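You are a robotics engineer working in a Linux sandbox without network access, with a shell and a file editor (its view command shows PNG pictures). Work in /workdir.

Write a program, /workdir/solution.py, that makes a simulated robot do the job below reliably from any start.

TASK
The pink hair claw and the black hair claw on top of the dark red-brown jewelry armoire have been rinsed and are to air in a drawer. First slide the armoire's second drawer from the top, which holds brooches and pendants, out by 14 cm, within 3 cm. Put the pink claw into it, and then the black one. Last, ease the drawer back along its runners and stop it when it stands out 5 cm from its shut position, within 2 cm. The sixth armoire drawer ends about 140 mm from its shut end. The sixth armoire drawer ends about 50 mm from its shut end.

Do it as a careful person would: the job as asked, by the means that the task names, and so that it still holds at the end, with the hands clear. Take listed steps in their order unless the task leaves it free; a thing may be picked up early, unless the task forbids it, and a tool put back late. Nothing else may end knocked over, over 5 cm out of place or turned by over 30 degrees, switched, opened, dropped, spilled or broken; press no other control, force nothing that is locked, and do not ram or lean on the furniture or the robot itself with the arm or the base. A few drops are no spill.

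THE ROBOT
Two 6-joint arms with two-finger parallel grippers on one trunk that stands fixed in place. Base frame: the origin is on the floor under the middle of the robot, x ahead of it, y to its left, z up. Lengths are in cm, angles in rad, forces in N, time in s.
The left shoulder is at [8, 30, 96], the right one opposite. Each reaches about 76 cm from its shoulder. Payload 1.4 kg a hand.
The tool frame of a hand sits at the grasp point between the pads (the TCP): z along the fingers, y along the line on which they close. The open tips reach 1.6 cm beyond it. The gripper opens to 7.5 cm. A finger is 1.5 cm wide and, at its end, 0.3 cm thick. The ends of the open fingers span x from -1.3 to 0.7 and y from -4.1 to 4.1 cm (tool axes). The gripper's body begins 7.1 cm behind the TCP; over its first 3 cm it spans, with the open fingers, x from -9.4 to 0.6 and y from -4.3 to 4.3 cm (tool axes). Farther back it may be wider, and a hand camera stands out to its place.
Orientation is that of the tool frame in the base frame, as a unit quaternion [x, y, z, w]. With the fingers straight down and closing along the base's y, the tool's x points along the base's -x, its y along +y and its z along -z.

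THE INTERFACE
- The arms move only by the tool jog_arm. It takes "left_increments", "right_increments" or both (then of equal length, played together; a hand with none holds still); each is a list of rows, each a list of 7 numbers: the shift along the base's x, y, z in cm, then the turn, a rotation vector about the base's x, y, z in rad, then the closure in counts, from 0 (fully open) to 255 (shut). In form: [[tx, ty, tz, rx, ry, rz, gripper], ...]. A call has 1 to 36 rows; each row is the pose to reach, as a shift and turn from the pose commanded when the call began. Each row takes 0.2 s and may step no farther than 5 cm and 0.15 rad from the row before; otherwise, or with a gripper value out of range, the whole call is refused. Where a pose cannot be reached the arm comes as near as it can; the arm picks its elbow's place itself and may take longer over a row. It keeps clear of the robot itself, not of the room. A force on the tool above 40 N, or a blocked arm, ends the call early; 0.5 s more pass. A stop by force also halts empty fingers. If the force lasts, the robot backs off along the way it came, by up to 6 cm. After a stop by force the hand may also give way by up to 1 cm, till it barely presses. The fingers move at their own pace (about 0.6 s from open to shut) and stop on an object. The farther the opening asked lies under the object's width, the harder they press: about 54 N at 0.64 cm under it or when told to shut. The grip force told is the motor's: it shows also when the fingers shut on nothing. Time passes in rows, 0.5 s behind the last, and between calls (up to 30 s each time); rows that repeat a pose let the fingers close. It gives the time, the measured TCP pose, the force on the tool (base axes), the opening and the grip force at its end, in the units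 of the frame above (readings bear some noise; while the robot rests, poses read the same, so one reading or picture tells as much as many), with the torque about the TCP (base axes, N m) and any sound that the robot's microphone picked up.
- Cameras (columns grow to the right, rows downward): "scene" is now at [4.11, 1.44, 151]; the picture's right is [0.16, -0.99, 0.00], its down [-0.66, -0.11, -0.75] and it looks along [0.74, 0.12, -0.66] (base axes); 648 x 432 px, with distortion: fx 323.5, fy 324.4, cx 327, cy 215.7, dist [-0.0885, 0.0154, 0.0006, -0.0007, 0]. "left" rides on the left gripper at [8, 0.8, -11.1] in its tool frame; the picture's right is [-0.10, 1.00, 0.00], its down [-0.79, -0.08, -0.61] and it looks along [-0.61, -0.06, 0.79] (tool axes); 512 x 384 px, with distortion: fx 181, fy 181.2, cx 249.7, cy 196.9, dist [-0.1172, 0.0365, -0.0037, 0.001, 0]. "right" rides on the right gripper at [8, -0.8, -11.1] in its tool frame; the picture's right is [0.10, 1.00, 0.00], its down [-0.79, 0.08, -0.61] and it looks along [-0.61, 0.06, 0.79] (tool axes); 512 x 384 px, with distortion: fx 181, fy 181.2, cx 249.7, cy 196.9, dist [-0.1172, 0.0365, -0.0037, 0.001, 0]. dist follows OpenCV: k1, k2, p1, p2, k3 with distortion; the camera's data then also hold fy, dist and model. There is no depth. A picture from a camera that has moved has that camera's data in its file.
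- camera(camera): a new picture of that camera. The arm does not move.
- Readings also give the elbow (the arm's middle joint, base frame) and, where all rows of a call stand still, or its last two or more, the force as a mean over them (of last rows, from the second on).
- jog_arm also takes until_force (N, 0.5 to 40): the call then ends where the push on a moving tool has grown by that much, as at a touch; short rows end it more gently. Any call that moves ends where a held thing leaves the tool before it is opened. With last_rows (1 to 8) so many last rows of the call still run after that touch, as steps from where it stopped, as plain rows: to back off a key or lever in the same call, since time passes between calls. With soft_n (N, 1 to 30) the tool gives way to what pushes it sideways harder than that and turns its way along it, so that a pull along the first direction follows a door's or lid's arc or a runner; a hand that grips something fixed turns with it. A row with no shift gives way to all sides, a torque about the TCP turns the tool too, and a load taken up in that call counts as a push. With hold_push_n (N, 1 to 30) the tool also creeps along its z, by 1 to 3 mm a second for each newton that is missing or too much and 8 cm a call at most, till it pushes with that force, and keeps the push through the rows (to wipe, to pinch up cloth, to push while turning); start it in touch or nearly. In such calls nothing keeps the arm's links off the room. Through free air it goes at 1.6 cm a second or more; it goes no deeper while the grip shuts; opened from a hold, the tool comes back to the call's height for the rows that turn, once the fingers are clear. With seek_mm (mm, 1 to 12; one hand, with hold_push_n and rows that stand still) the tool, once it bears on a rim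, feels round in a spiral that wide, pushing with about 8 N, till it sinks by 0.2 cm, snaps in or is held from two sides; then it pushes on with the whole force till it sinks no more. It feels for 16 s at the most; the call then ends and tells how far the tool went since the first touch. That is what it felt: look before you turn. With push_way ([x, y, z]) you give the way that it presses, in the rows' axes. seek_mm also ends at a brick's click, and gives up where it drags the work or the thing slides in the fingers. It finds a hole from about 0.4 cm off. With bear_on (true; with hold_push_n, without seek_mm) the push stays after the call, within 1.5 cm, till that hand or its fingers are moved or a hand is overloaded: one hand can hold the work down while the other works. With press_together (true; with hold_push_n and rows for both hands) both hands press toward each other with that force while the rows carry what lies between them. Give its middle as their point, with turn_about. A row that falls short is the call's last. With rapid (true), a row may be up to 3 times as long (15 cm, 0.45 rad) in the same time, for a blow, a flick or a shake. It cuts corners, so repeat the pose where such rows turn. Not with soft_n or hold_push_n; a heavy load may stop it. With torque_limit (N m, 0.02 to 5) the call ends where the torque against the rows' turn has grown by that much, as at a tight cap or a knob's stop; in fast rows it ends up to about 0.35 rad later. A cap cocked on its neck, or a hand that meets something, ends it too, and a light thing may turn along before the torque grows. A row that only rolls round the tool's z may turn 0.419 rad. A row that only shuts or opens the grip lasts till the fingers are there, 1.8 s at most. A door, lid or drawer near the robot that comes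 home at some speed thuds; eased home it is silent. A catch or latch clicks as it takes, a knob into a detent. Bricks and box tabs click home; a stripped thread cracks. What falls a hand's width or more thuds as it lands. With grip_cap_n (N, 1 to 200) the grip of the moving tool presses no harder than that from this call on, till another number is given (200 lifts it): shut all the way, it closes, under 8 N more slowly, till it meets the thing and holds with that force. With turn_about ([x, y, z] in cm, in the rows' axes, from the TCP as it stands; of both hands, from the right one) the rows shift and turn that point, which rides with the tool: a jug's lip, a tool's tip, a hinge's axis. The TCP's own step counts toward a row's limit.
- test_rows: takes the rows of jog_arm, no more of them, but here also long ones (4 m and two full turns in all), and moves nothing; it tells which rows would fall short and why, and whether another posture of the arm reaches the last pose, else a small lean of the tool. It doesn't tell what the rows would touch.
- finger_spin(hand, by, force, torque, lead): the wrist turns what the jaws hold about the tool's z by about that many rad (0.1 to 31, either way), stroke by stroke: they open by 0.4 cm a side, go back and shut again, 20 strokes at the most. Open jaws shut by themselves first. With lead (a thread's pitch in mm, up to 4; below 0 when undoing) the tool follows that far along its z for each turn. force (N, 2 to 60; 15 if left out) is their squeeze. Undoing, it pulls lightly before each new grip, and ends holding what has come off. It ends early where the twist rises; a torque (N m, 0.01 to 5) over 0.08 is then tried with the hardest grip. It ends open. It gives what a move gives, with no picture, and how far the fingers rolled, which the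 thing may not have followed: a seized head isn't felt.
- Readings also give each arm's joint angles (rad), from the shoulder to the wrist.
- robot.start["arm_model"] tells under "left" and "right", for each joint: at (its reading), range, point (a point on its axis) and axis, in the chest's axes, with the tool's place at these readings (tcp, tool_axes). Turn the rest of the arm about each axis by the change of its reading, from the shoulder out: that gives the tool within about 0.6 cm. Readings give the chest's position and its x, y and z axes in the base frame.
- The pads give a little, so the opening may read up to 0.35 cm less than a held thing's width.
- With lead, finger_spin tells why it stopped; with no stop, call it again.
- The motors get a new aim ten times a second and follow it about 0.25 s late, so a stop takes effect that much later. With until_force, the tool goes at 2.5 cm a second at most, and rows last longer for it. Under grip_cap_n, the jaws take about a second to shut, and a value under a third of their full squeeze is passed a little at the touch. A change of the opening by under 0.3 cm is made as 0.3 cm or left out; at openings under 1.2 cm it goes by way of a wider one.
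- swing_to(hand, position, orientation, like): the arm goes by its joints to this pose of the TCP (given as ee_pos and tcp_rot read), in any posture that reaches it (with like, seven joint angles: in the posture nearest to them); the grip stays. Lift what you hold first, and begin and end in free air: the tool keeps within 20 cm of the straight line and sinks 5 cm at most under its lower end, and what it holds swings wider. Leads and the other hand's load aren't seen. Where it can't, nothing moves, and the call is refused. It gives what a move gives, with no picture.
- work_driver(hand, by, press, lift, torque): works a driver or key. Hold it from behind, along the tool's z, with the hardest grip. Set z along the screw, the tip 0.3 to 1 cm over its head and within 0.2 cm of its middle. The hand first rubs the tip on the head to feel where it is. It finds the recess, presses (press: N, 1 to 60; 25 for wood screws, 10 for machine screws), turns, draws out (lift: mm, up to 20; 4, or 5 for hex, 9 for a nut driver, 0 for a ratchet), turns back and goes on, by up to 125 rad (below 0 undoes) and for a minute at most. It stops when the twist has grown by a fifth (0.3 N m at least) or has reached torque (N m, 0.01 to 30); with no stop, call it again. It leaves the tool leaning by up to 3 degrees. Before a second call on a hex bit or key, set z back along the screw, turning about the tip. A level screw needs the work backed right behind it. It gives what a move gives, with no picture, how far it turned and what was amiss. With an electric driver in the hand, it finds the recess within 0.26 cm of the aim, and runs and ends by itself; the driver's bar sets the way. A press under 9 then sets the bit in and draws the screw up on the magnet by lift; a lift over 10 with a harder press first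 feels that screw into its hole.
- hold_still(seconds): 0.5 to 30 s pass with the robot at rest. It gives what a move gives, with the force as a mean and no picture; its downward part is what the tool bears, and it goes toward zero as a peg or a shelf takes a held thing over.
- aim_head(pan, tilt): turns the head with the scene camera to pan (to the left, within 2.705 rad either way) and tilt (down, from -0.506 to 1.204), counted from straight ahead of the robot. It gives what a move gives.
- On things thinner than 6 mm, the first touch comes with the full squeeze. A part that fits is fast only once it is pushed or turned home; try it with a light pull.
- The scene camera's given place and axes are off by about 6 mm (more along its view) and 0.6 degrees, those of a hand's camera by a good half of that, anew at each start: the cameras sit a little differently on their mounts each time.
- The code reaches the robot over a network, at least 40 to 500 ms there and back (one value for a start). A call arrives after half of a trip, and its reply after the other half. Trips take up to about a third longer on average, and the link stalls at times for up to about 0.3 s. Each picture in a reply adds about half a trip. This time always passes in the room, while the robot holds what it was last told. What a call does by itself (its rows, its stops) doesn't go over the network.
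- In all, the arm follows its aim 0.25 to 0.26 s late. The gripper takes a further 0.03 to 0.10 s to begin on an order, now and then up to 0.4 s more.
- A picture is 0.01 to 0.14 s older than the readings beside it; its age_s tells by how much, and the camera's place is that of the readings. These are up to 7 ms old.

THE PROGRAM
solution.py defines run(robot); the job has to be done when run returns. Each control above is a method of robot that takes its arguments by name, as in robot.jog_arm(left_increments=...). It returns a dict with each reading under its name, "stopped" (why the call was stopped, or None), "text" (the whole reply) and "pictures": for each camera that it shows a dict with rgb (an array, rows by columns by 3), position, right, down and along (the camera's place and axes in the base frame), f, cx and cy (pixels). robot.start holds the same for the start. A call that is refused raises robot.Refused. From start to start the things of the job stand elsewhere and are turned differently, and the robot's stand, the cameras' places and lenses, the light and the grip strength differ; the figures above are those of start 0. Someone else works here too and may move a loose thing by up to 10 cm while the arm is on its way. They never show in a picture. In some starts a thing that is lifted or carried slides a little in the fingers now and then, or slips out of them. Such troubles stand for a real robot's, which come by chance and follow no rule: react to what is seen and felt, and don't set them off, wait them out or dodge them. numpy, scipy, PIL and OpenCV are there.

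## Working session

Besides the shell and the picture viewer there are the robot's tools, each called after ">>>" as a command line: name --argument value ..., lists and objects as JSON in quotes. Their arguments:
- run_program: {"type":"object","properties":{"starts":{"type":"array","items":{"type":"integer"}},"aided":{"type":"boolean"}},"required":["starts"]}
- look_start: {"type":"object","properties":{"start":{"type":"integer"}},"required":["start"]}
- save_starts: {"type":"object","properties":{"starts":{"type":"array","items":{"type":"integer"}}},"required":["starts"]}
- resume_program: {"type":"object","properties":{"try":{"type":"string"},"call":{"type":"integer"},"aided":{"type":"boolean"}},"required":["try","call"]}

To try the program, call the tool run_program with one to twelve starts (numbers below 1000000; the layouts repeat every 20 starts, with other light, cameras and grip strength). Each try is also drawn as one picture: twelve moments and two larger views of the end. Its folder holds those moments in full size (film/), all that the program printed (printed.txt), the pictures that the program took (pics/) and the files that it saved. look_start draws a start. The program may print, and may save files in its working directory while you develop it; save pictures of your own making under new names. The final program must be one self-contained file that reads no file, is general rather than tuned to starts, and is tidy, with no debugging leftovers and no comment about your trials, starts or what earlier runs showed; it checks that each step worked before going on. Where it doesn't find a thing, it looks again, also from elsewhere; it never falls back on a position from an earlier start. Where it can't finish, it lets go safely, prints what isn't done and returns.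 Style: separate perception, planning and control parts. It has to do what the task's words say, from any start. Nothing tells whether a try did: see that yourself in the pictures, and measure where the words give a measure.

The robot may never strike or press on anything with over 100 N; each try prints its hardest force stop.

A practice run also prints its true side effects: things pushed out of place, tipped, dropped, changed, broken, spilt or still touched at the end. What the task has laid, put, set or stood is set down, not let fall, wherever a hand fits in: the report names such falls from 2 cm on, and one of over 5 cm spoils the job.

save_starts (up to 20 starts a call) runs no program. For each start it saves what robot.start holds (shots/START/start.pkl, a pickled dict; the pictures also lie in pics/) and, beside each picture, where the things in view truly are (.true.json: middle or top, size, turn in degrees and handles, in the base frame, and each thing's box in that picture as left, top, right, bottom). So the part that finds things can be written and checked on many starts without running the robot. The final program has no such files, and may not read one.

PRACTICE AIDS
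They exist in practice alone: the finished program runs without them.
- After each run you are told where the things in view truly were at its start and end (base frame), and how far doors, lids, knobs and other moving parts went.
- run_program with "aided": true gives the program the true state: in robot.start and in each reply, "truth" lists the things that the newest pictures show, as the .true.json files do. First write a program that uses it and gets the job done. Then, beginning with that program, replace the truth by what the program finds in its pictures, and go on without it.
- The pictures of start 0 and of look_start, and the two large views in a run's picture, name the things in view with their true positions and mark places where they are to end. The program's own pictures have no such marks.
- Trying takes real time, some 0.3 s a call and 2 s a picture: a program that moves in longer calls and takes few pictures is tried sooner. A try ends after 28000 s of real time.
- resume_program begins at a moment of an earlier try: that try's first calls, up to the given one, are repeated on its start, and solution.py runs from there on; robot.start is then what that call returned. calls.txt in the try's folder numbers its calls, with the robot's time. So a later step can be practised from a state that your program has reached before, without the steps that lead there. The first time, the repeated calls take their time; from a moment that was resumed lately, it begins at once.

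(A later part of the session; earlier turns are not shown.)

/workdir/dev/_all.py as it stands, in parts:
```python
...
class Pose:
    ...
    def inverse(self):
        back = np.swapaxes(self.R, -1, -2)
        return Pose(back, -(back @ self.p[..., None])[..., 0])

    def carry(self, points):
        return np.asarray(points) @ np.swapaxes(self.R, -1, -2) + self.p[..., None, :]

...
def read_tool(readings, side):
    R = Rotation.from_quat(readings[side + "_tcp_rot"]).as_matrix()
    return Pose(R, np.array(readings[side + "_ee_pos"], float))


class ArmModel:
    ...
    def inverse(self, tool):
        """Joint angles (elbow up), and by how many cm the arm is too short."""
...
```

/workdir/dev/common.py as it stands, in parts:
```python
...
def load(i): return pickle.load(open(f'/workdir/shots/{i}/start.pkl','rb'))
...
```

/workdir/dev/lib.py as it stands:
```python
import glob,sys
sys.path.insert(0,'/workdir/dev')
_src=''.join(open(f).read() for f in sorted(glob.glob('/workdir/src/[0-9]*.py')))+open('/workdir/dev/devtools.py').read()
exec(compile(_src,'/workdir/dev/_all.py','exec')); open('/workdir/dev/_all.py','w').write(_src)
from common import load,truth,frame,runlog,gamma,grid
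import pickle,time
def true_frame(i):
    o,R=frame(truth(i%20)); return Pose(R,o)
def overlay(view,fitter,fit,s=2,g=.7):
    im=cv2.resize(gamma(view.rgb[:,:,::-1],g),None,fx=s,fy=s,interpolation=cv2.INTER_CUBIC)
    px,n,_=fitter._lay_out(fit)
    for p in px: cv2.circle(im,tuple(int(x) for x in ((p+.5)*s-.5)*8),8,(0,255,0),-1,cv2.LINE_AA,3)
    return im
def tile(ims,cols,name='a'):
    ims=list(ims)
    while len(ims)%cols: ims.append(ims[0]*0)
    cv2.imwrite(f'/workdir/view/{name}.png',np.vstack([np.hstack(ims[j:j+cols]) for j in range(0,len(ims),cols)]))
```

```bash
cd /workdir; export OMP_NUM_THREADS=1 OPENBLAS_NUM_THREADS=1; python3 dev/sum.py 023; cat runs/023_start1200/printed.txt; grep -v "rests\|\] hand\|route" runs/023_start1200/notes.txt | awk '{n=substr($1,2)+0; if(n>=25&&n<=95)print}' | sed -e 's/array(//g' -e 's/  */ /g' | cut -c1-190
```

```text
023_start1058 knobs 2 takes 2 touch 1 refused 0 reach 0 35:grip6.0 43:rel z86.9>86.2 60:grip3.2 68:rel z87.4>86.2
023_start1121 knobs 2 takes 2 touch 3 refused 0 reach 0 37:grip2.7 45:rel z87.1>86.2 62:grip2.8 70:rel z87.3>86.2
023_start1200 knobs 2 takes 3 touch 1 refused 2 reach 0 37:grip6.0 45:rel z87.2>86.2 65:grip2.7 67:SLIP 67:thud 83:grip4.2 90:rel z85.8>84.8
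023_start1314 knobs 2 takes 2 touch 3 refused 0 reach 0 36:grip3.2 47:rel z87.5>86.2 66:grip6.1 76:rel z87.2>86.2
023_start207 knobs 2 takes 3 touch 3 refused 0 reach 0 36:grip3.2 37:thud 69:rel z86.3>86.2 88:grip3.2 97:rel z87.1>86.2 117:grip3.2 126:rel z87.4>86.2
023_start816 knobs 2 takes 3 touch 3 refused 0 reach 0 41:grip3.4 43:rel z105.2>105.2 61:grip3.1 68:rel z88.6>86.2 84:grip2.7 92:rel z86.5>86.2 42:MOVED[-13. -19.] 61:MOVED[-15. -18.]
023_start930 knobs 2 takes 2 touch 1 refused 0 reach 0 35:grip3.2 46:rel z86.7>86.2 62:grip3.1 69:rel z87.1>86.2
calls 110 wall 493
[25] jog r 2 [0. 0. 0.] -> [ -1.48 44.3 118.11] F [ 0. -0. 2.] gap 7.50 0.00 
[26] jog r 15 [25.35 22.08 -4.57] -> [ -6.98 11.09 114.11] F [-6. -1. -4.] gap 7.50 0.10 
[27] refined [ 1. 0.47 -0.03] 2.87 0.84 1.00
[27] take r c1.6 r0.7 s0.12 p33 az-92 y-0 at[ -4.6 9.6 105.4]
[28] jog r 5 [-3.75 0.13 -2.18] -> [ -4.23 12.82 110.4 ] F [5. 1. 5.] gap 7.50 0.20 
[29] refined [-0.4 0.01 -0.02] -1.18 0.90 1.00
[30] jog r 7 [ 0.97 0.67 -2.54] -> [ -5.17 11.45 107.54] F [-1. -0. -1.] gap 7.50 0.00 
[31] jog r 3 [-0.04 0.24 0.18] -> [ -5.04 11.31 107.31] F [2. 0. 0.] gap 7.50 0.10 
[32] jog r 3 [-0.03 0.09 0.36] -> [ -5. 11.15 107.61] F [-5. -3. -6.] gap 7.50 0.00 
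[33] refined [-0.18 0.03 0.02] 0.26 0.85 1.00
[34] jog r 7 [ 0.94 1.33 -2.28] -> [ -5.1 9.91 106.5 ] F [4. 1. 4.] gap 7.50 0.20 
[35] jog r 3 [ 0.19 0.14 -0.9 ] -> [ -5.18 9.68 105.51] F [-1. -0. 1.] gap 7.50 0.00 
[37] jog r 6 [0. 0. 0.] -> [ -5.33 9.41 105.41] F [8. 2. 7.] gap 5.96 16.30 
[37] put r c3.3 r1.0 s0.70 p31 az-140 y15 at[ 6.5 3.6 87.3]
[38] jog r 6 [0.06 0.02 3.07] -> [ -5.11 9.59 108.26] F [-4. -2. -5.] gap 5.96 16.20 
[39] jog r 24 [ -8. 10.5 -12.03] -> [ 7.6 6.14 96.25] F [-1. 0. 0.] gap 5.96 16.50 
[41] jog r 10 [ 0.92 0.91 -4.25] -> [ 7.31 5.01 92.25] F [ 0. -1. 1.] gap 5.96 15.80 
[42] jog r 3 [ 0.12 -0.06 -0.36] -> [ 7.21 4.93 91.85] F [ 0. -0. 2.] gap 5.96 16.10 
[44] jog r 10 [ 1.29 0.63 -4.54] -> [ 6.66 3.48 87.3 ] F [2. 2. 2.] gap 5.96 16.20 
[45] jog r 2 [0. 0. 0.] -> [ 6.67 3.44 87.3 ] F [0. 0. 1.] gap 7.37 0.10 
[46] jog r 12 [-2.66 -1.37 8.88] -> [ 7.66 6.5 95.01] F [ 1. -1. -2.] gap 7.37 0.00 
[46] look r c4.3 r3.4 s0.12 p25 az-102 y25 at[ 4.7 0.6 105.7]
[47] jog r 9 [ 6.07 2.95 10.66] -> [ 4.84 0.55 106.82] F [-10. -5. -9.] gap 7.37 0.10 
[48] found pink [([ 7.5, 3.9, 84.1]), 1.81, 'upright', 0.92, 1.0)]
[49] jog r 17 [-21.57 -38.6 10.52] -> [ -2.86 43.2 117.52] F [2. 2. 2.] gap 7.37 0.10 
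[50] scene 0.91 467 opening 15.53 0.10
[50] found black [([-11.4, -1.7, 103.1]), -0.4, 'upright', 0.85, 1.0), ([-31.3, -16.8, 103.1]), 0.76, 'upright', 0.31, 0.86)]
[50] option 0 True 6.00 r c2.1 r0.6 s0.12 p49 az-113 y-0 at[-11.1 -1. 105.1] r c7.6 r1.0 s0.36 p42 az-170 y4 at[ 3.5 1.2 86.7]
[50] option 0 True 2.60 r c5.7 r0.6 s0.12 p52 az-113 y-0 at[-11. -0.8 107.4] r c1.2 r1.4 s0.72 p59 az-118 y-13 at[ 1.8 6.4 89.1]
[51] jog r 2 [0. 0. 0.] -> [ -2.86 43.21 117.5 ] F [1. 2. 1.] gap 7.37 0.00 
[52] jog r 15 [30.01 26.57 -3.96] -> [ -9. 4.59 113.23] F [-3. -2. -2.] gap 7.37 0.00 
[53] refined [-0.08 0.05 -0.02] -3.12 0.80 1.00
[53] take r c5.7 r0.6 s0.12 p52 az-116 y0 at[-11. -0.7 107.4]
[54] jog r 3 [ 0.41 0.86 -1.77] -> [ -8.79 3.72 111.79] F [ 1. -0. 3.] gap 7.37 0.20 
[55] refined [0. 0. 0.] 0.00 0.79 1.00
[56] jog r 9 [ 2.46 1.04 -2.52] -> [ -9.93 1.4 108.91] F [-4. -3. -3.] gap 7.37 0.00 
[57] jog r 3 [0.07 0.02 0.24] -> [-10.11 1.09 108.96] F [-1. -0. 1.] gap 7.37 0.00 
[58] jog r 3 [-0.19 -0.08 0.2 ] -> [-10.03 1.07 108.98] F [2. 1. 0.] gap 7.37 0.00 
[59] jog r 3 [-0.15 -0.13 0.18] -> [ -9.94 1.37 108.86] F [8. 3. 4.] gap 7.37 0.10 
[60] refined [-0.06 0.03 -0. ] 0.67 0.79 1.00
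[61] jog r 7 [ 2.07 0.84 -1.24] -> [-10.45 0.37 108.68] F [4. 2. 2.] gap 7.37 0.00 stopped in row 6 (right hand): the force on the tool changed by as much as was asked; the commanded pose no
[62] jog r 5 [ 1.19 0.45 -1.25] -> [-10.84 -0.37 108.11] F [1. 1. 4.] gap 7.37 0.10 
[63] jog r 3 [ 0.33 0.09 -0.55] -> [-10.96 -0.64 107.17] F [-6. -2. -4.] gap 7.37 0.00 
[65] jog r 6 [0. 0. 0.] -> [-10.93 -0.95 107.29] F [-4. -2. -1.] gap 2.73 16.10 
[65] put r c1.3 r1.4 s0.73 p59 az-119 y-13 at[ 1.7 6.4 89. ]
[66] jog r 6 [0.06 0.02 3.05] -> [-11.05 -0.99 110.04] F [3. 1. 3.] gap 2.73 16.50 
[67] jog r 26 [-19.75 1.81 -12.26] -> [ 5.39 4.62 101.64] F [ 0. -0. 0.] gap 0.08 0.00 stopped in row 21 (right hand): the held thing left the tool; the commanded pose is now the measured on
[68] jog r 2 [0. 0. 0.] -> [ 5.37 4.62 101.64] F [-0. 1. -1.] gap 4.09 0.10 
[69] jog r 20 [-18.55 -35.04 15.53] -> [ -3.14 43.18 117.49] F [ 1. 2. -5.] gap 4.09 0.00 
[70] scene 0.92 466 opening 15.54 0.10
[70] found black [([-31.1, -16.7, 103.1]), 0.82, 'upright', 0.32, 0.87)]
[70] look r c3.0 r3.4 s0.12 p24 az-107 y24 at[ 3.4 0.1 105.8]
[71] jog r 17 [ 23.02 37.77 -11.51] -> [ 3.63 0.36 106.24] F [-5. -3. -3.] gap 4.09 0.10 
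[72] found pink [([ 7.9, 4.8, 84.1]), 1.55, 'upright', 0.87, 1.0)]
[72] found black [([ 0.9, 11.1, 84.1]), 1.8, 'on its side', 0.67, 1.0)]
[72] option 2 False 4.30 l c17.3 r0.3 s0.67 p58 az122 y10 at[ 2.1 9.6 86.5] l c1.1 r1.3 s0.80 p47 az-160 y15 at[ 3.3 4.7 87.6]
[73] jog l 2 [0. 0. 0.] -> [ 47.9 -15.46 118.05] F [ 0. -0. 0.] gap 6.53 0.10 
[74] jog r 17 [-22.8 -37.56 11.2 ] -> [ -2.95 43.17 117.59] F [0. 2. 3.] gap 4.09 0.10 
[75] jog l 24 [ 16.95 -46.98 -20.87] -> [ 4.24 8.75 97.41] F [-5. 3. -0.] gap 6.53 0.10 
[76] refined [-0.03 0.22 -0.11] -3.33 0.66 1.00
[76] take l c18.2 r0.3 s0.63 p58 az122 y10 at[ 2. 9.8 86.5]
[77] jog l 3 [-0.2 -0.14 -2.08] -> [ 3.82 9. 95.59] F [ 3. -3. 3.] gap 6.53 0.00 
[78] refined [-0.08 0.05 0.11] -0.91 0.64 1.00
[79] jog l 11 [ 0.52 -0.68 -5.05] -> [ 2.83 9.42 90.68] F [-0. 1. 1.] gap 6.53 0.10 
[80] refined [0. 0. 0.] 0.00 0.00 0.00
[81] jog l 10 [ 0.42 -0.86 -4.11] -> [ 1.89 9.85 86.69] F [0. 1. 1.] gap 6.53 0.10 
[83] jog l 6 [0. 0. 0.] -> [ 1.89 9.85 86.47] F [0. 1. 2.] gap 4.18 16.00 
[83] put l c1.2 r1.3 s0.80 p47 az-159 y16 at[ 3.3 4.7 87.6]
[84] jog l 6 [ 0.01 -0.01 3. ] -> [ 2.37 9.83 87.64] F [-1. 1. -4.] gap 4.18 16.20 
[85] jog l 34 [0.17 3.26 8.65] -> [ 4.32 7.5 98.23] F [-2. 2. 1.] gap 4.18 16.30 
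[87] jog l 13 [ 1.48 0.9 -6.03] -> [ 3.6 6.17 92.19] F [-1. 1. -0.] gap 4.16 15.90 
[89] jog l 10 [ 1.01 1.11 -4.41] -> [ 3.35 4.69 87.8 ] F [-2. 1. 2.] gap 4.16 15.70 
[90] jog l 2 [0. 0. 0.] -> [ 3.39 4.64 87.65] F [-2. 2. 3.] gap 5.67 0.00 
[91] jog l 12 [-2.6 -1.26 8.95] -> [ 4.63 6.89 94.95] F [-0. 2. -4.] gap 5.67 0.10 
[91] look l c6.0 r6.0 s0.19 p28 az136 y-9 at[ 9.6 -5. 102.9]
[92] jog l 24 [ 3.69 11.94 8.4 ] -> [ 9.61 -4.72 104.13] F [-6. 2. -3.] gap 5.67 0.00 
[93] found pink [([ 7.9, 4.7, 84.1]), 1.51, 'upright', 0.89, 1.0)]
[93] found black [([ 2.1, 4.2, 84.1]), 3.01, 'on its end', 0.7, 1.0)]
[93] knob l c1.4 r1.2 s0.14 p80 az166 y-54 at[15.7 0.2 87.6]
[94] jog l 2 [0. 0. 0.] -> [ 9.74 -4.77 104.85] F [-0. -0. 0.] gap 4.37 0.00 
[95] jog l 23 [-12.88 7.24 -15.77] -> [24.12 -2.04 89.03] F [ 1. -1. 1.] gap 4.37 0.10 
```

```bash
cd /workdir; export OMP_NUM_THREADS=1 OPENBLAS_NUM_THREADS=1; ls runs/023_start1200; grep "route" runs/023_start1200/notes.txt | sed -n '8,16p'; cat dev/tr.py; grep -l "left the tool" runs/*/notes.txt runs/*/printed.txt runs/*/calls.txt 2>/dev/null; python3 - <<'E'
import pickle
for r,n in (('023_start1200',67),('021_start113',40)):
    L=pickle.load(open(f'/workdir/runs/{r}/log.pkl','rb')); t=L['calls'][n-1][2]['text']; print([l for l in t.split('\n') if not l.startswith('left') and 'chest' not in l]); print(L['calls'][n-2][2]['time'])
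E
```

```text
calls.txt
film
film.png
log.pkl
notes.txt
pics
printed.txt
solution.py
[27] route right room 3.58 [4.07 3.58]
[38] route right room 1.45 [2.93 1.45]
[46] route right room 1.15 [1.15 3.46]
[48] route right room 3.50 [4.59 6.  ]
[51] route right room 5.21 [6. 6.]
[53] route right room 5.16 [6.   5.16]
[66] route right room 2.12 [2.84 3.35]
[68] route right room 2.76 [3.71 6.  ]
[70] route right room 3.27 [6.   3.27]
import pickle,sys,numpy as np
from lib import *
L=pickle.load(open(f'/workdir/runs/{sys.argv[1]}/log.pkl','rb')); i=int(sys.argv[1].split('start')[1]); T=true_frame(i).inverse(); last={}
for n,(name,kw,r) in enumerate(L['calls']):
    o=[]
    for t in r.get('truth',[]):
        if t['name']=='hair claw' or 'claw jaw' in t['name'] and 0: o.append((tuple(T.carry([t['centre']])[0].round(1)),round((t.get('yaw') or 0)+np.degrees(heading_of(T.R[:,0])))%360))
    if o and o!=last: print(n+1,name,o); last=o
runs/008_start13/notes.txt
runs/011_start13/notes.txt
runs/021_start113/notes.txt
runs/023_start1200/notes.txt
runs/009_start13/printed.txt
['time: 175.4', 'right_ee_pos: [42.86, -3.8, 102.0]', 'right_tcp_rot: [-0.282, 0.806, 0.031, 0.519]', 'right_force: [0.5, -0.1, 0.2]', 'right_ft_torque: [-0.02, 0.01, 0.0]', 'right_finger_gap: 0.08', 'right_finger_force: 0.0', 'right_joint angles: [0.738, 0.003, 0.0, 2.025, 0.044, 1.871, -0.115]', 'right_elbow: [7.49, -28.62, 122.4]', "right joints allow a turn about the tool's z of: [2.094, -1.92]", 'head pan, tilt: [-0.141, 0.799]', 'heard: thud', 'stopped in row 21 (right hand): the held thing left the tool; the commanded pose is now the measured one']
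168.8
['time: 111.9', 'right_ee_pos: [41.83, -18.97, 93.81]', 'right_tcp_rot: [-0.497, 0.825, 0.098, 0.252]', 'right_force: [-1.3, -0.8, 2.6]', 'right_ft_torque: [-0.06, 0.09, 0.0]', 'right_finger_gap: 1.56', 'right_finger_force: 0.1', 'right_joint angles: [0.232, 0.124, 0.0, 1.895, 0.682, 1.237, -0.777]', 'right_elbow: [11.11, -28.79, 122.21]', "right joints allow a turn about the tool's z of: [2.967, -1.222]", 'head pan, tilt: [-0.354, 0.808]', 'stopped in row 10 (right hand): the held thing left the tool; the commanded pose is now the measured one']Traceback (most recent call last):
  File "<stdin>", line 3, in <module>
KeyError: 'time'
```

```bash
cd /workdir; for r in 008_start13 011_start13; do echo == $r; grep -n -B9 "left the tool" runs/$r/notes.txt | grep "jog\|put" | sed -e 's/  */ /g' | cut -c1-170; done; echo; grep -B8 "left the tool" runs/009_start13/printed.txt | sed -e 's/  */ /g'| cut -c1-170; ls runs; export OMP_NUM_THREADS=1; cd dev; python3 tr.py 023_start1200 | sed -n '8,40p'
```

```text
== 008_start13
48-[32] jog r 6 [ 1.09 -0.07 -2.6 ] -> [ -5.9 10.36 106.08] F [-1. 2. -0.] gap 7.49 0.00 
49-[33] jog r 3 [ 0.22 -0.04 -0.56] -> [ -6.05 10.25 105.36] F [1. 1. 2.] gap 7.49 0.20 
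51-[35] jog r 6 [0. 0. 0.] -> [ -6.06 10.22 105.27] F [-2. 0. 0.] gap 6.01 17.00 
52-[36] jog r 6 [-0.04 -0. 2.95] -> [ -6.1 10.18 108.27] F [-6. 0. -5.] gap 6.01 17.40 
53-[36] put r c3.1 r1.1 s0.19 p44 az172 y-7 at[ 3. -0.2 86.8]
55:[37] jog r 16 [ -4.41 19.29 -11.67] -> [ 4.46 1.92 103.48] F [-2. -1. -1.] gap 3.70 0.00 stopped in row 10 (right hand): the held thing left the tool; the commanded po
== 011_start13
89-[53] jog r 11 [ 2.04 -2.07 -4.34] -> [ 8.45 4.53 93.04] F [0. 1. 2.] gap 4.98 0.10 
90-[54] jog r 3 [-0.15 0.22 -0.6 ] -> [ 8.63 4.45 92.34] F [-2. -1. 1.] gap 4.98 0.00 
93-[56] jog r 9 [ 1.15 -1.14 -3.67] -> [ 6.99 4.31 88.67] F [-1. 1. 1.] gap 4.98 0.20 
95-[58] jog r 6 [0. 0. 0.] -> [ 6.83 4.65 88.93] F [-2. 0. 4.] gap 3.63 16.80 
96:[59] jog r 6 [0.01 0. 1.8 ] -> [ 6.9 4.79 90. ] F [-0. 0. 0.] gap 2.48 18.20 stopped in row 6 (right hand): the held thing left the tool; the commanded pose is now the

87.7 [47.87, -29.81, 105.04] 6.01 49.8 None
89.5 [47.89, -29.82, 108.03] 6.01 49.5 None
92.6 [45.4, -16.51, 103.24] 0.0 38.7 stopped in row 10 (right hand): the held thing left the tool; the commanded pose is now the measured one
002_start1
003_start1
004_start1
005_start1
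006_start13
007_start10
008_start10
008_start13
009_start13
010_start13
010_start4
011_start13
012_start13
013_start10
014_start10
015_start13
016_start2
016_start4
016_start9
017_start13
018_start20
018_start21
018_start23
018_start24
018_start25
018_start26
019_start27
019_start28
019_start31
019_start32
019_start34
019_start41
020_start30
020_start33
020_start35
020_start36
020_start37
020_start38
020_start39
021_start113
021_start13
021_start207
021_start342
021_start451
021_start568
021_start679
021_start784
022_start207
023_start1058
023_start1121
023_start1200
023_start1314
023_start207
023_start816
023_start930
45 jog_arm [((8.7, 3.7, 86.2), 283), ((-10.7, -1.2, 105.2), 335)]
65 jog_arm [((8.7, 3.7, 86.2), 283), ((-10.4, -1.3, 105.2), 336)]
66 jog_arm [((8.7, 3.7, 86.2), 283), ((-10.6, -1.4, 108.0), 336)]
67 jog_arm [((9.0, 4.4, 86.2), 269), ((1.9, 10.8, 85.2), 282)]
83 jog_arm [((9.0, 4.4, 86.2), 269), ((1.3, 11.2, 84.8), 297)]
84 jog_arm [((9.0, 4.4, 86.2), 269), ((1.8, 11.2, 85.8), 297)]
85 jog_arm [((9.0, 4.4, 86.2), 269), ((2.8, 7.0, 95.9), 11)]
87 jog_arm [((9.0, 4.4, 86.2), 269), ((2.2, 5.4, 90.0), 13)]
88 camera [((9.0, 4.4, 86.2), 269), ((2.2, 5.4, 89.9), 13)]
89 jog_arm [((9.0, 4.4, 86.2), 269), ((2.3, 4.0, 85.8), 13)]
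90 jog_arm [((9.0, 4.4, 86.2), 269), ((2.1, 3.8, 84.8), 9)]
103 jog_arm [((-0.7, 4.4, 86.2), 269), ((-7.6, 3.9, 84.8), 9)]
105 jog_arm [((-1.2, 4.4, 86.2), 269), ((-8.1, 3.8, 84.8), 9)]
```

```bash
cd /workdir/dev; export OMP_NUM_THREADS=1 OPENBLAS_NUM_THREADS=1; python3 - <<'E'
from lib import *
L=pickle.load(open('/workdir/runs/023_start1200/log.pkl','rb'))
print([t for t in L['calls'][39][2]['truth'] if 'claw' in t['name']]); print(L['calls'][39][0], L['calls'][38][2].keys(), L['calls'][38][2]['pictures'].keys())
E
cat > s1.py <<'E'
from lib import *
for d in sorted(sum((glob.glob(f'/workdir/runs/{p}*') for p in sys.argv[1:]),[])):
    try: L=pickle.load(open(d+'/log.pkl','rb'))
    except Exception: continue
    C=L['calls']; T=true_frame(int(d.split('start')[1])).inverse()
    for n,(name,kw,r) in enumerate(C):
        if name=='jog_arm' and kw.get('grip_cap_n',200)<100:
            side='left' if 'left_increments' in kw else 'right'; out=[]; first=None
            for m in range(n,len(C)):
                nm,k2,r2=C[m]
                if nm!='jog_arm' or side+'_increments' not in k2: continue
                if k2[side+'_increments'][-1][6]<255: break
                t=read_tool(r2,side); cl=[x for x in r2.get('truth',[]) if x['name']=='hair claw']
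                if not cl: continue
                x=min(cl,key=lambda x:np.linalg.norm(x['centre']-t.p)); p=t.inverse().carry([x['centre']])[0]
                if first is None: first=p
                out.append((np.linalg.norm(p-first),p-first,r2[side+'_finger_gap']))
            if out:
                z=read_tool(r,side).R[2,2]
                print(d.split('/')[-1],n+1,f"gap{r[side+'_finger_gap']:.1f}>{out[-1][2]:.1f} F{r[side+'_finger_force']:.0f} p{np.degrees(np.arccos(-z)):.0f}",first.round(1),'slide',*[f'{o[0]:.1f}' for o in out[1:]],out[-1][1].round(1))
E
python3 s1.py 018 019 020 021 023 | sort -k3,3 | cut -c1-150
```

```text
[{'name': 'hair claw', 'centre': [40.1, -3.6, 95.9], 'size': [6.0, 1.5, 4.3], 'yaw': 63.0, 'tilt': 16, 'foot_top_z': [93.0, 98.8]}, {'name': 'hair claw', 'centre': [58.8, -10.2, 105.2], 'size': [6.0, 1.5, 4.3], 'yaw': 114.0, 'tilt': 0, 'foot_top_z': [103.1, 107.4]}, {'name': 'pink hair claw jaw', 'centre': [41.6, -4.2, 95.0], 'handles': [[41.9, -5.0, 97.4]], 'moves': 'turns', 'axis': [-0.44, -0.86, -0.25], 'pivot': [40.8, -4.1, 96.1], 'now': -0.0, 'shut_open': [0.0, 45.0]}, {'name': 'black hair claw jaw', 'centre': [60.3, -9.5, 104.4], 'handles': [[60.6, -9.4, 107.0]], 'moves': 'turns', 'axis': [0.41, -0.91, 0.0], 'pivot': [59.5, -9.9, 105.5], 'now': -0.0, 'shut_open': [0.0, 45.0]}]
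camera dict_keys(['stopped', 'text', 'time', 'left_ee_pos', 'left_tcp_rot', 'left_force', 'left_ft_torque', 'left_finger_gap', 'left_finger_force', 'left_joint angles', 'left_elbow', 'right_ee_pos', 'right_tcp_rot', 'right_force', 'right_ft_torque', 'right_finger_gap', 'right_finger_force', 'right_joint angles', 'right_elbow', "right joints allow a turn about the tool's z of", 'chest position', 'chest axes', 'head pan, tilt', 'truth', 'pictures']) dict_keys([])
018_start24 40 gap1.3>1.3 F17 p62 [0.6 0.8 2. ] slide 0.1 0.6 0.6 0.6 [0.2 0.4 0.3]
021_start113 57 gap1.3>1.3 F20 p25 [ 1.1 -0.6  2. ] slide 0.1 0.2 0.1 0.1 0.1 0.2 0.2 [-0.1 -0.1  0.1]
021_start784 37 gap1.3>1.3 F16 p62 [0.6 0.9 1.9] slide 0.1 0.7 0.7 0.6 0.7 [0.3 0.4 0.5]
023_start1200 65 gap2.7>0.1 F16 p53 [2.4 0.1 1. ] slide 0.0 13.8 [10.9  7.   4.8]
021_start113 36 gap2.7>1.6 F19 p30 [1.4 0.1 1.7] slide 0.1 0.3 5.7 [1.4 1.4 5.4]
018_start25 62 gap2.7>2.7 F16 p45 [ 0.5 -0.1  3.3] slide 0.1 0.2 0.2 0.2 0.2 0.2 [-0.1 -0.2 -0. ]
019_start41 34 gap2.7>2.7 F16 p69 [3.  0.1 2.8] slide 0.2 1.0 1.0 0.9 0.8 [-0.8  0.2  0. ]
019_start41 60 gap2.7>2.7 F16 p75 [3.  0.4 2.8] slide 0.2 0.7 0.7 0.8 0.7 [-0.6 -0.4 -0.2]
020_start33 36 gap2.7>2.7 F18 p30 [1.1 0.  1.6] slide 0.1 0.2 0.2 0.2 0.2 0.1 [-0.  -0.1  0. ]
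021_start342 64 gap2.7>2.7 F16 p57 [ 0.1 -1.   1.4] slide 0.1 0.8 0.7 0.8 0.8 [0.1 0.6 0.5]
021_start568 35 gap2.7>2.7 F16 p55 [-0.6  0.7  1.7] slide 0.3 0.1 0.3 0.3 0.4 [-0.1 -0.2 -0.3]
023_start1121 37 gap2.7>2.7 F17 p70 [3.4 0.1 2.7] slide 0.2 0.9 0.8 0.7 0.6 [-0.6  0.2  0. ]
023_start816 84 gap2.7>2.7 F17 p45 [0.6 0.  1. ] slide 0.1 0.3 0.3 0.2 0.2 [-0.1 -0.2 -0.1]
018_start21 35 gap2.8>2.8 F17 p73 [3.7 0.1 0.8] slide 0.2 0.8 0.8 0.9 1.0 [-0.9  0.2 -0. ]
020_start39 61 gap2.8>2.8 F16 p46 [ 1.  -0.1  0.9] slide 0.1 1.4 1.5 1.6 1.4 [ 1.3  0.4 -0.4]
023_start1121 62 gap2.8>2.8 F16 p75 [3.2 0.4 1.6] slide 3.8 0.8 0.7 0.7 0.8 [-0.7 -0.4 -0.1]
018_start26 63 gap3.1>3.1 F20 p34 [-1.  -0.8  0.2] slide 0.1 0.5 0.3 0.4 0.3 0.4 0.4 0.4 [-0.3  0.   0.2]
019_start27 38 gap3.1>3.1 F19 p44 [-1.1 -0.8  0.4] slide 0.1 0.1 0.2 0.2 [-0.  -0.2  0. ]
019_start28 59 gap3.1>3.1 F16 p24 [-1.1 -0.8 -0.7] slide 0.1 0.9 1.1 1.0 0.9 [-0.5  0.7 -0.4]
020_start36 38 gap3.1>3.1 F17 p51 [-1.3  1.  -0.6] slide 0.1 0.4 0.3 0.3 0.3 [-0.  -0.2  0.2]
021_start13 63 gap3.1>3.1 F19 p50 [-0.6  0.9 -0.1] slide 0.1 0.2 0.4 0.3 0.3 0.3 0.4 0.3 0.4 [ 0.1  0.1 -0.4]
021_start679 37 gap3.1>3.1 F16 p51 [-1.3 -0.1  0.1] slide 0.1 0.5 0.5 0.5 0.6 [-0.2 -0.5  0.2]
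023_start816 61 gap3.1>3.1 F17 p54 [-1.2  1.2  2.6] slide 0.1 1.4 1.3 1.3 [-0.8 -0.6 -0.8]
023_start930 62 gap3.1>3.1 F16 p52 [-1.   0.5  0.8] slide 0.0 0.4 0.3 0.3 [-0.1  0.2 -0.2]
023_start207 36 gap3.2>1.3 F18 p44 [-1.5 -0.7  0.3] slide 2.8 2.9 2.9 2.8 2.7 2.5 2.4 2.6 2.9 2.8 2.8 2.7 2.7 2.7 2.5 2.4 2.8 2.9 2.8 2.8 2.7 2.7 2.6 
019_start31 35 gap3.2>3.1 F17 p47 [-1.4  1.   0.6] slide 0.1 0.1 0.1 0.2 0.3 0.4 0.4 0.4 [ 0.2 -0.3  0.1]
018_start20 37 gap3.2>3.2 F16 p54 [-1.  -1.7 -0.2] slide 0.1 0.1 0.3 0.2 0.3 [ 0.   0.3 -0.1]
018_start20 65 gap3.2>3.2 F16 p70 [-1.2 -1.4  1.2] slide 0.1 0.2 0.5 0.4 0.4 [ 0.1  0.4 -0.2]
018_start23 37 gap3.2>3.2 F16 p54 [-0.8  0.6  2.5] slide 0.1 1.0 0.8 0.8 0.9 [-0.8 -0.2 -0.2]
019_start31 63 gap3.2>3.2 F17 p33 [-0.3 -0.7 -0.3] slide 0.1 0.1 0.1 0.1 0.2 0.2 0.3 0.3 [-0.1 -0.2 -0.2]
019_start32 63 gap3.2>3.2 F17 p51 [-1.5 -0.3 -1.4] slide 0.3 1.8 1.6 1.6 1.5 1.5 [ 1.1 -0.5  0.8]
020_start30 35 gap3.2>3.2 F17 p41 [-0.9  1.  -0.2] slide 0.1 0.2 0.2 0.2 [-0.  -0.2  0.2]
020_start30 61 gap3.2>3.2 F18 p51 [-1.1  0.3  0.6] slide 0.1 0.6 0.4 0.4 0.4 0.4 0.5 [-0.1  0.4 -0.2]
020_start33 62 gap3.2>3.2 F19 p49 [-0.9  0.9  0.2] slide 0.0 0.3 0.2 0.1 0.1 0.1 0.1 0.1 [-0.   0.  -0.1]
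020_start35 38 gap3.2>3.2 F16 p60 [-1.6 -0.9  0.8] slide 0.1 0.3 0.2 0.3 0.3 0.3 0.2 0.3 [0.2 0.1 0.1]
020_start35 64 gap3.2>3.2 F16 p48 [-0.7  0.7  0.1] slide 0.1 0.2 0.2 0.2 0.1 [0.  0.1 0. ]
020_start38 63 gap3.2>3.2 F17 p58 [-0.5  0.7  0.6] slide 0.1 0.2 0.3 0.3 0.5 [-0.3  0.3 -0.2]
021_start113 83 gap3.2>3.2 F18 p50 [-0.5  0.8  0.5] slide 0.1 0.2 0.3 0.3 0.4 0.3 [-0.2  0.1 -0.3]
021_start207 36 gap3.2>3.2 F19 p45 [-1.5 -0.7  0.2] slide 0.1 0.1 0.2 0.2 0.3 [ 0.2 -0.2  0.1]
021_start342 36 gap3.2>3.2 F16 p77 [-0.4 -1.3 -1.4] slide 0.1 0.9 0.9 0.9 0.9 [ 0.4 -0.2  0.8]
021_start451 37 gap3.2>3.2 F16 p47 [-1.4  1.2  0.7] slide 0.1 0.4 0.2 0.3 0.3 0.3 [-0.1 -0.3 -0. ]
021_start451 63 gap3.2>3.2 F16 p33 [-0.7 -0.8 -0.1] slide 0.0 0.1 0.3 0.2 0.2 [-0.1  0.1 -0.1]
021_start568 59 gap3.2>3.2 F17 p25 [-0.9 -0.9 -0.7] slide 0.1 0.9 1.1 1.0 [-0.4  0.8 -0.4]
021_start679 66 gap3.2>3.2 F17 p70 [ 1.  -0.1  1.5] slide 0.1 1.5 1.3 1.4 1.3 [-1.2  0.  -0.6]
023_start1058 60 gap3.2>3.2 F16 p58 [-0.4  0.7  1.1] slide 0.1 0.5 0.4 0.5 0.4 [-0.3  0.2 -0.2]
023_start1314 36 gap3.2>3.2 F16 p70 [-0.8 -1.2  1.8] slide 0.1 0.3 0.5 0.5 0.6 0.6 0.5 0.5 [0.  0.5 0.2]
023_start207 117 gap3.2>3.2 F18 p60 [-0.3  0.7  1.4] slide 0.0 0.8 0.7 0.6 0.6 0.6 [-0.1 -0.6  0.1]
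023_start207 88 gap3.2>3.2 F17 p21 [ 1.  -0.9 -0.7] slide 0.2 0.2 0.1 0.2 0.2 0.2 [ 0.   0.1 -0.2]
023_start930 35 gap3.2>3.2 F16 p41 [-0.9  1.1 -0.1] slide 0.1 0.2 0.4 0.5 0.4 0.4 0.4 0.4 [ 0.  -0.2  0.4]
019_start34 41 gap3.3>3.3 F16 p68 [-1.4 -1.   2.5] slide 0.1 0.5 0.5 0.6 0.6 0.6 [0.  0.6 0.1]
023_start816 41 gap3.4>3.4 F17 p50 [-3.   0.2  2.1] slide 0.1 [ 0.1 -0.   0.1]
023_start1200 83 gap4.2>4.2 F16 p59 [ 0.  -0.4  2.5] slide 0.2 0.5 0.6 0.6 [ 0.1 -0.3 -0.5]
020_start37 36 gap5.9>5.9 F16 p71 [0.  0.1 1.4] slide 0.1 0.3 0.3 0.4 0.5 0.3 0.3 0.4 0.3 [ 0.1 -0.1  0.3]
018_start23 63 gap6.0>6.0 F17 p47 [ 1.  -0.1  0.3] slide 0.0 1.1 0.8 0.9 0.7 0.8 0.9 [-0.8 -0.3 -0.1]
018_start24 67 gap6.0>6.0 F17 p47 [-1.5 -0.1  0.5] slide 0.0 [-0.  0.  0.]
018_start24 84 gap6.0>6.0 F16 p47 [-1.4 -0.1  0.6] slide 0.1 0.2 0.1 0.1 [0.1 0.1 0. ]
019_start27 64 gap6.0>6.0 F20 p57 [ 0.1 -0.2 -0.2] slide 0.1 0.3 0.3 0.3 0.2 [-0.1  0.1 -0.2]
019_start32 37 gap6.0>6.0 F17 p36 [-1.4 -0.1 -1. ] slide 2.5 1.6 1.4 1.4 1.3 [0.9 0.4 0.8]
020_start36 63 gap6.0>6.0 F17 p42 [-0.1  0.  -0.8] slide 0.1 0.5 0.5 0.5 0.4 [ 0.2 -0.3  0. ]
020_start37 67 gap6.0>6.0 F16 p46 [-1.   0.   1.2] slide 0.0 0.5 0.3 0.2 0.3 [ 0.2 -0.1  0.3]
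020_start38 35 gap6.0>6.0 F18 p45 [-0.5  0.   0.9] slide 0.0 0.3 0.3 0.3 0.3 [-0.1  0.3 -0.1]
020_start39 37 gap6.0>6.0 F16 p54 [0.8 0.7 1.8] slide 0.3 0.7 0.7 0.7 0.8 [-0.6  0.5 -0.2]
021_start13 35 gap6.0>6.0 F18 p27 [ 0.1  0.1 -0.4] slide 0.1 0.2 0.2 0.2 0.2 0.1 0.2 0.2 [-0.2 -0.1 -0.1]
021_start207 60 gap6.0>6.0 F19 p57 [-0.  -0.1 -0.2] slide 0.1 0.2 0.2 0.2 0.1 0.1 0.0 0.0 [ 0. -0. -0.]
021_start784 62 gap6.0>6.0 F18 p47 [-1.5 -0.   0.7] slide 0.1 0.6 0.6 0.6 0.6 0.6 0.6 [0.5 0.1 0.3]
023_start1058 35 gap6.0>6.0 F18 p45 [-1.   0.   1.4] slide 0.1 0.3 0.3 0.3 0.4 [-0.2 -0.3 -0.1]
023_start1200 37 gap6.0>6.0 F16 p33 [ 0.8  0.1 -0.1] slide 0.1 0.8 0.9 0.9 0.8 [-0.4 -0.6  0.3]
023_start1314 66 gap6.1>5.9 F16 p52 [ 0.2 -0.1  0.8] slide 0.2 0.7 0.8 0.8 0.8 0.7 0.8 [ 0.1 -0.2  0.8]
018_start25 36 gap6.1>6.1 F16 p53 [ 0.2 -0.2  0.5] slide 0.1 0.2 0.3 0.2 0.2 0.3 [-0.  -0.   0.3]
018_start26 37 gap6.1>6.1 F19 p50 [-0.8  0.1  0.1] slide 0.0 0.2 0.4 0.4 0.4 0.3 0.3 0.3 [ 0.3  0.  -0.1]
019_start34 70 gap6.2>6.0 F17 p52 [ 0.1 -0.1  0.4] slide 0.1 0.4 0.4 0.5 0.8 0.8 0.7 0.8 [ 0.3 -0.3  0.6]
019_start28 35 gap6.2>6.2 F17 p49 [-2.3  0.7  1.1] slide 3.5 1.3 1.4 1.3 1.2 [ 1.1 -0.1 -0.5]
```

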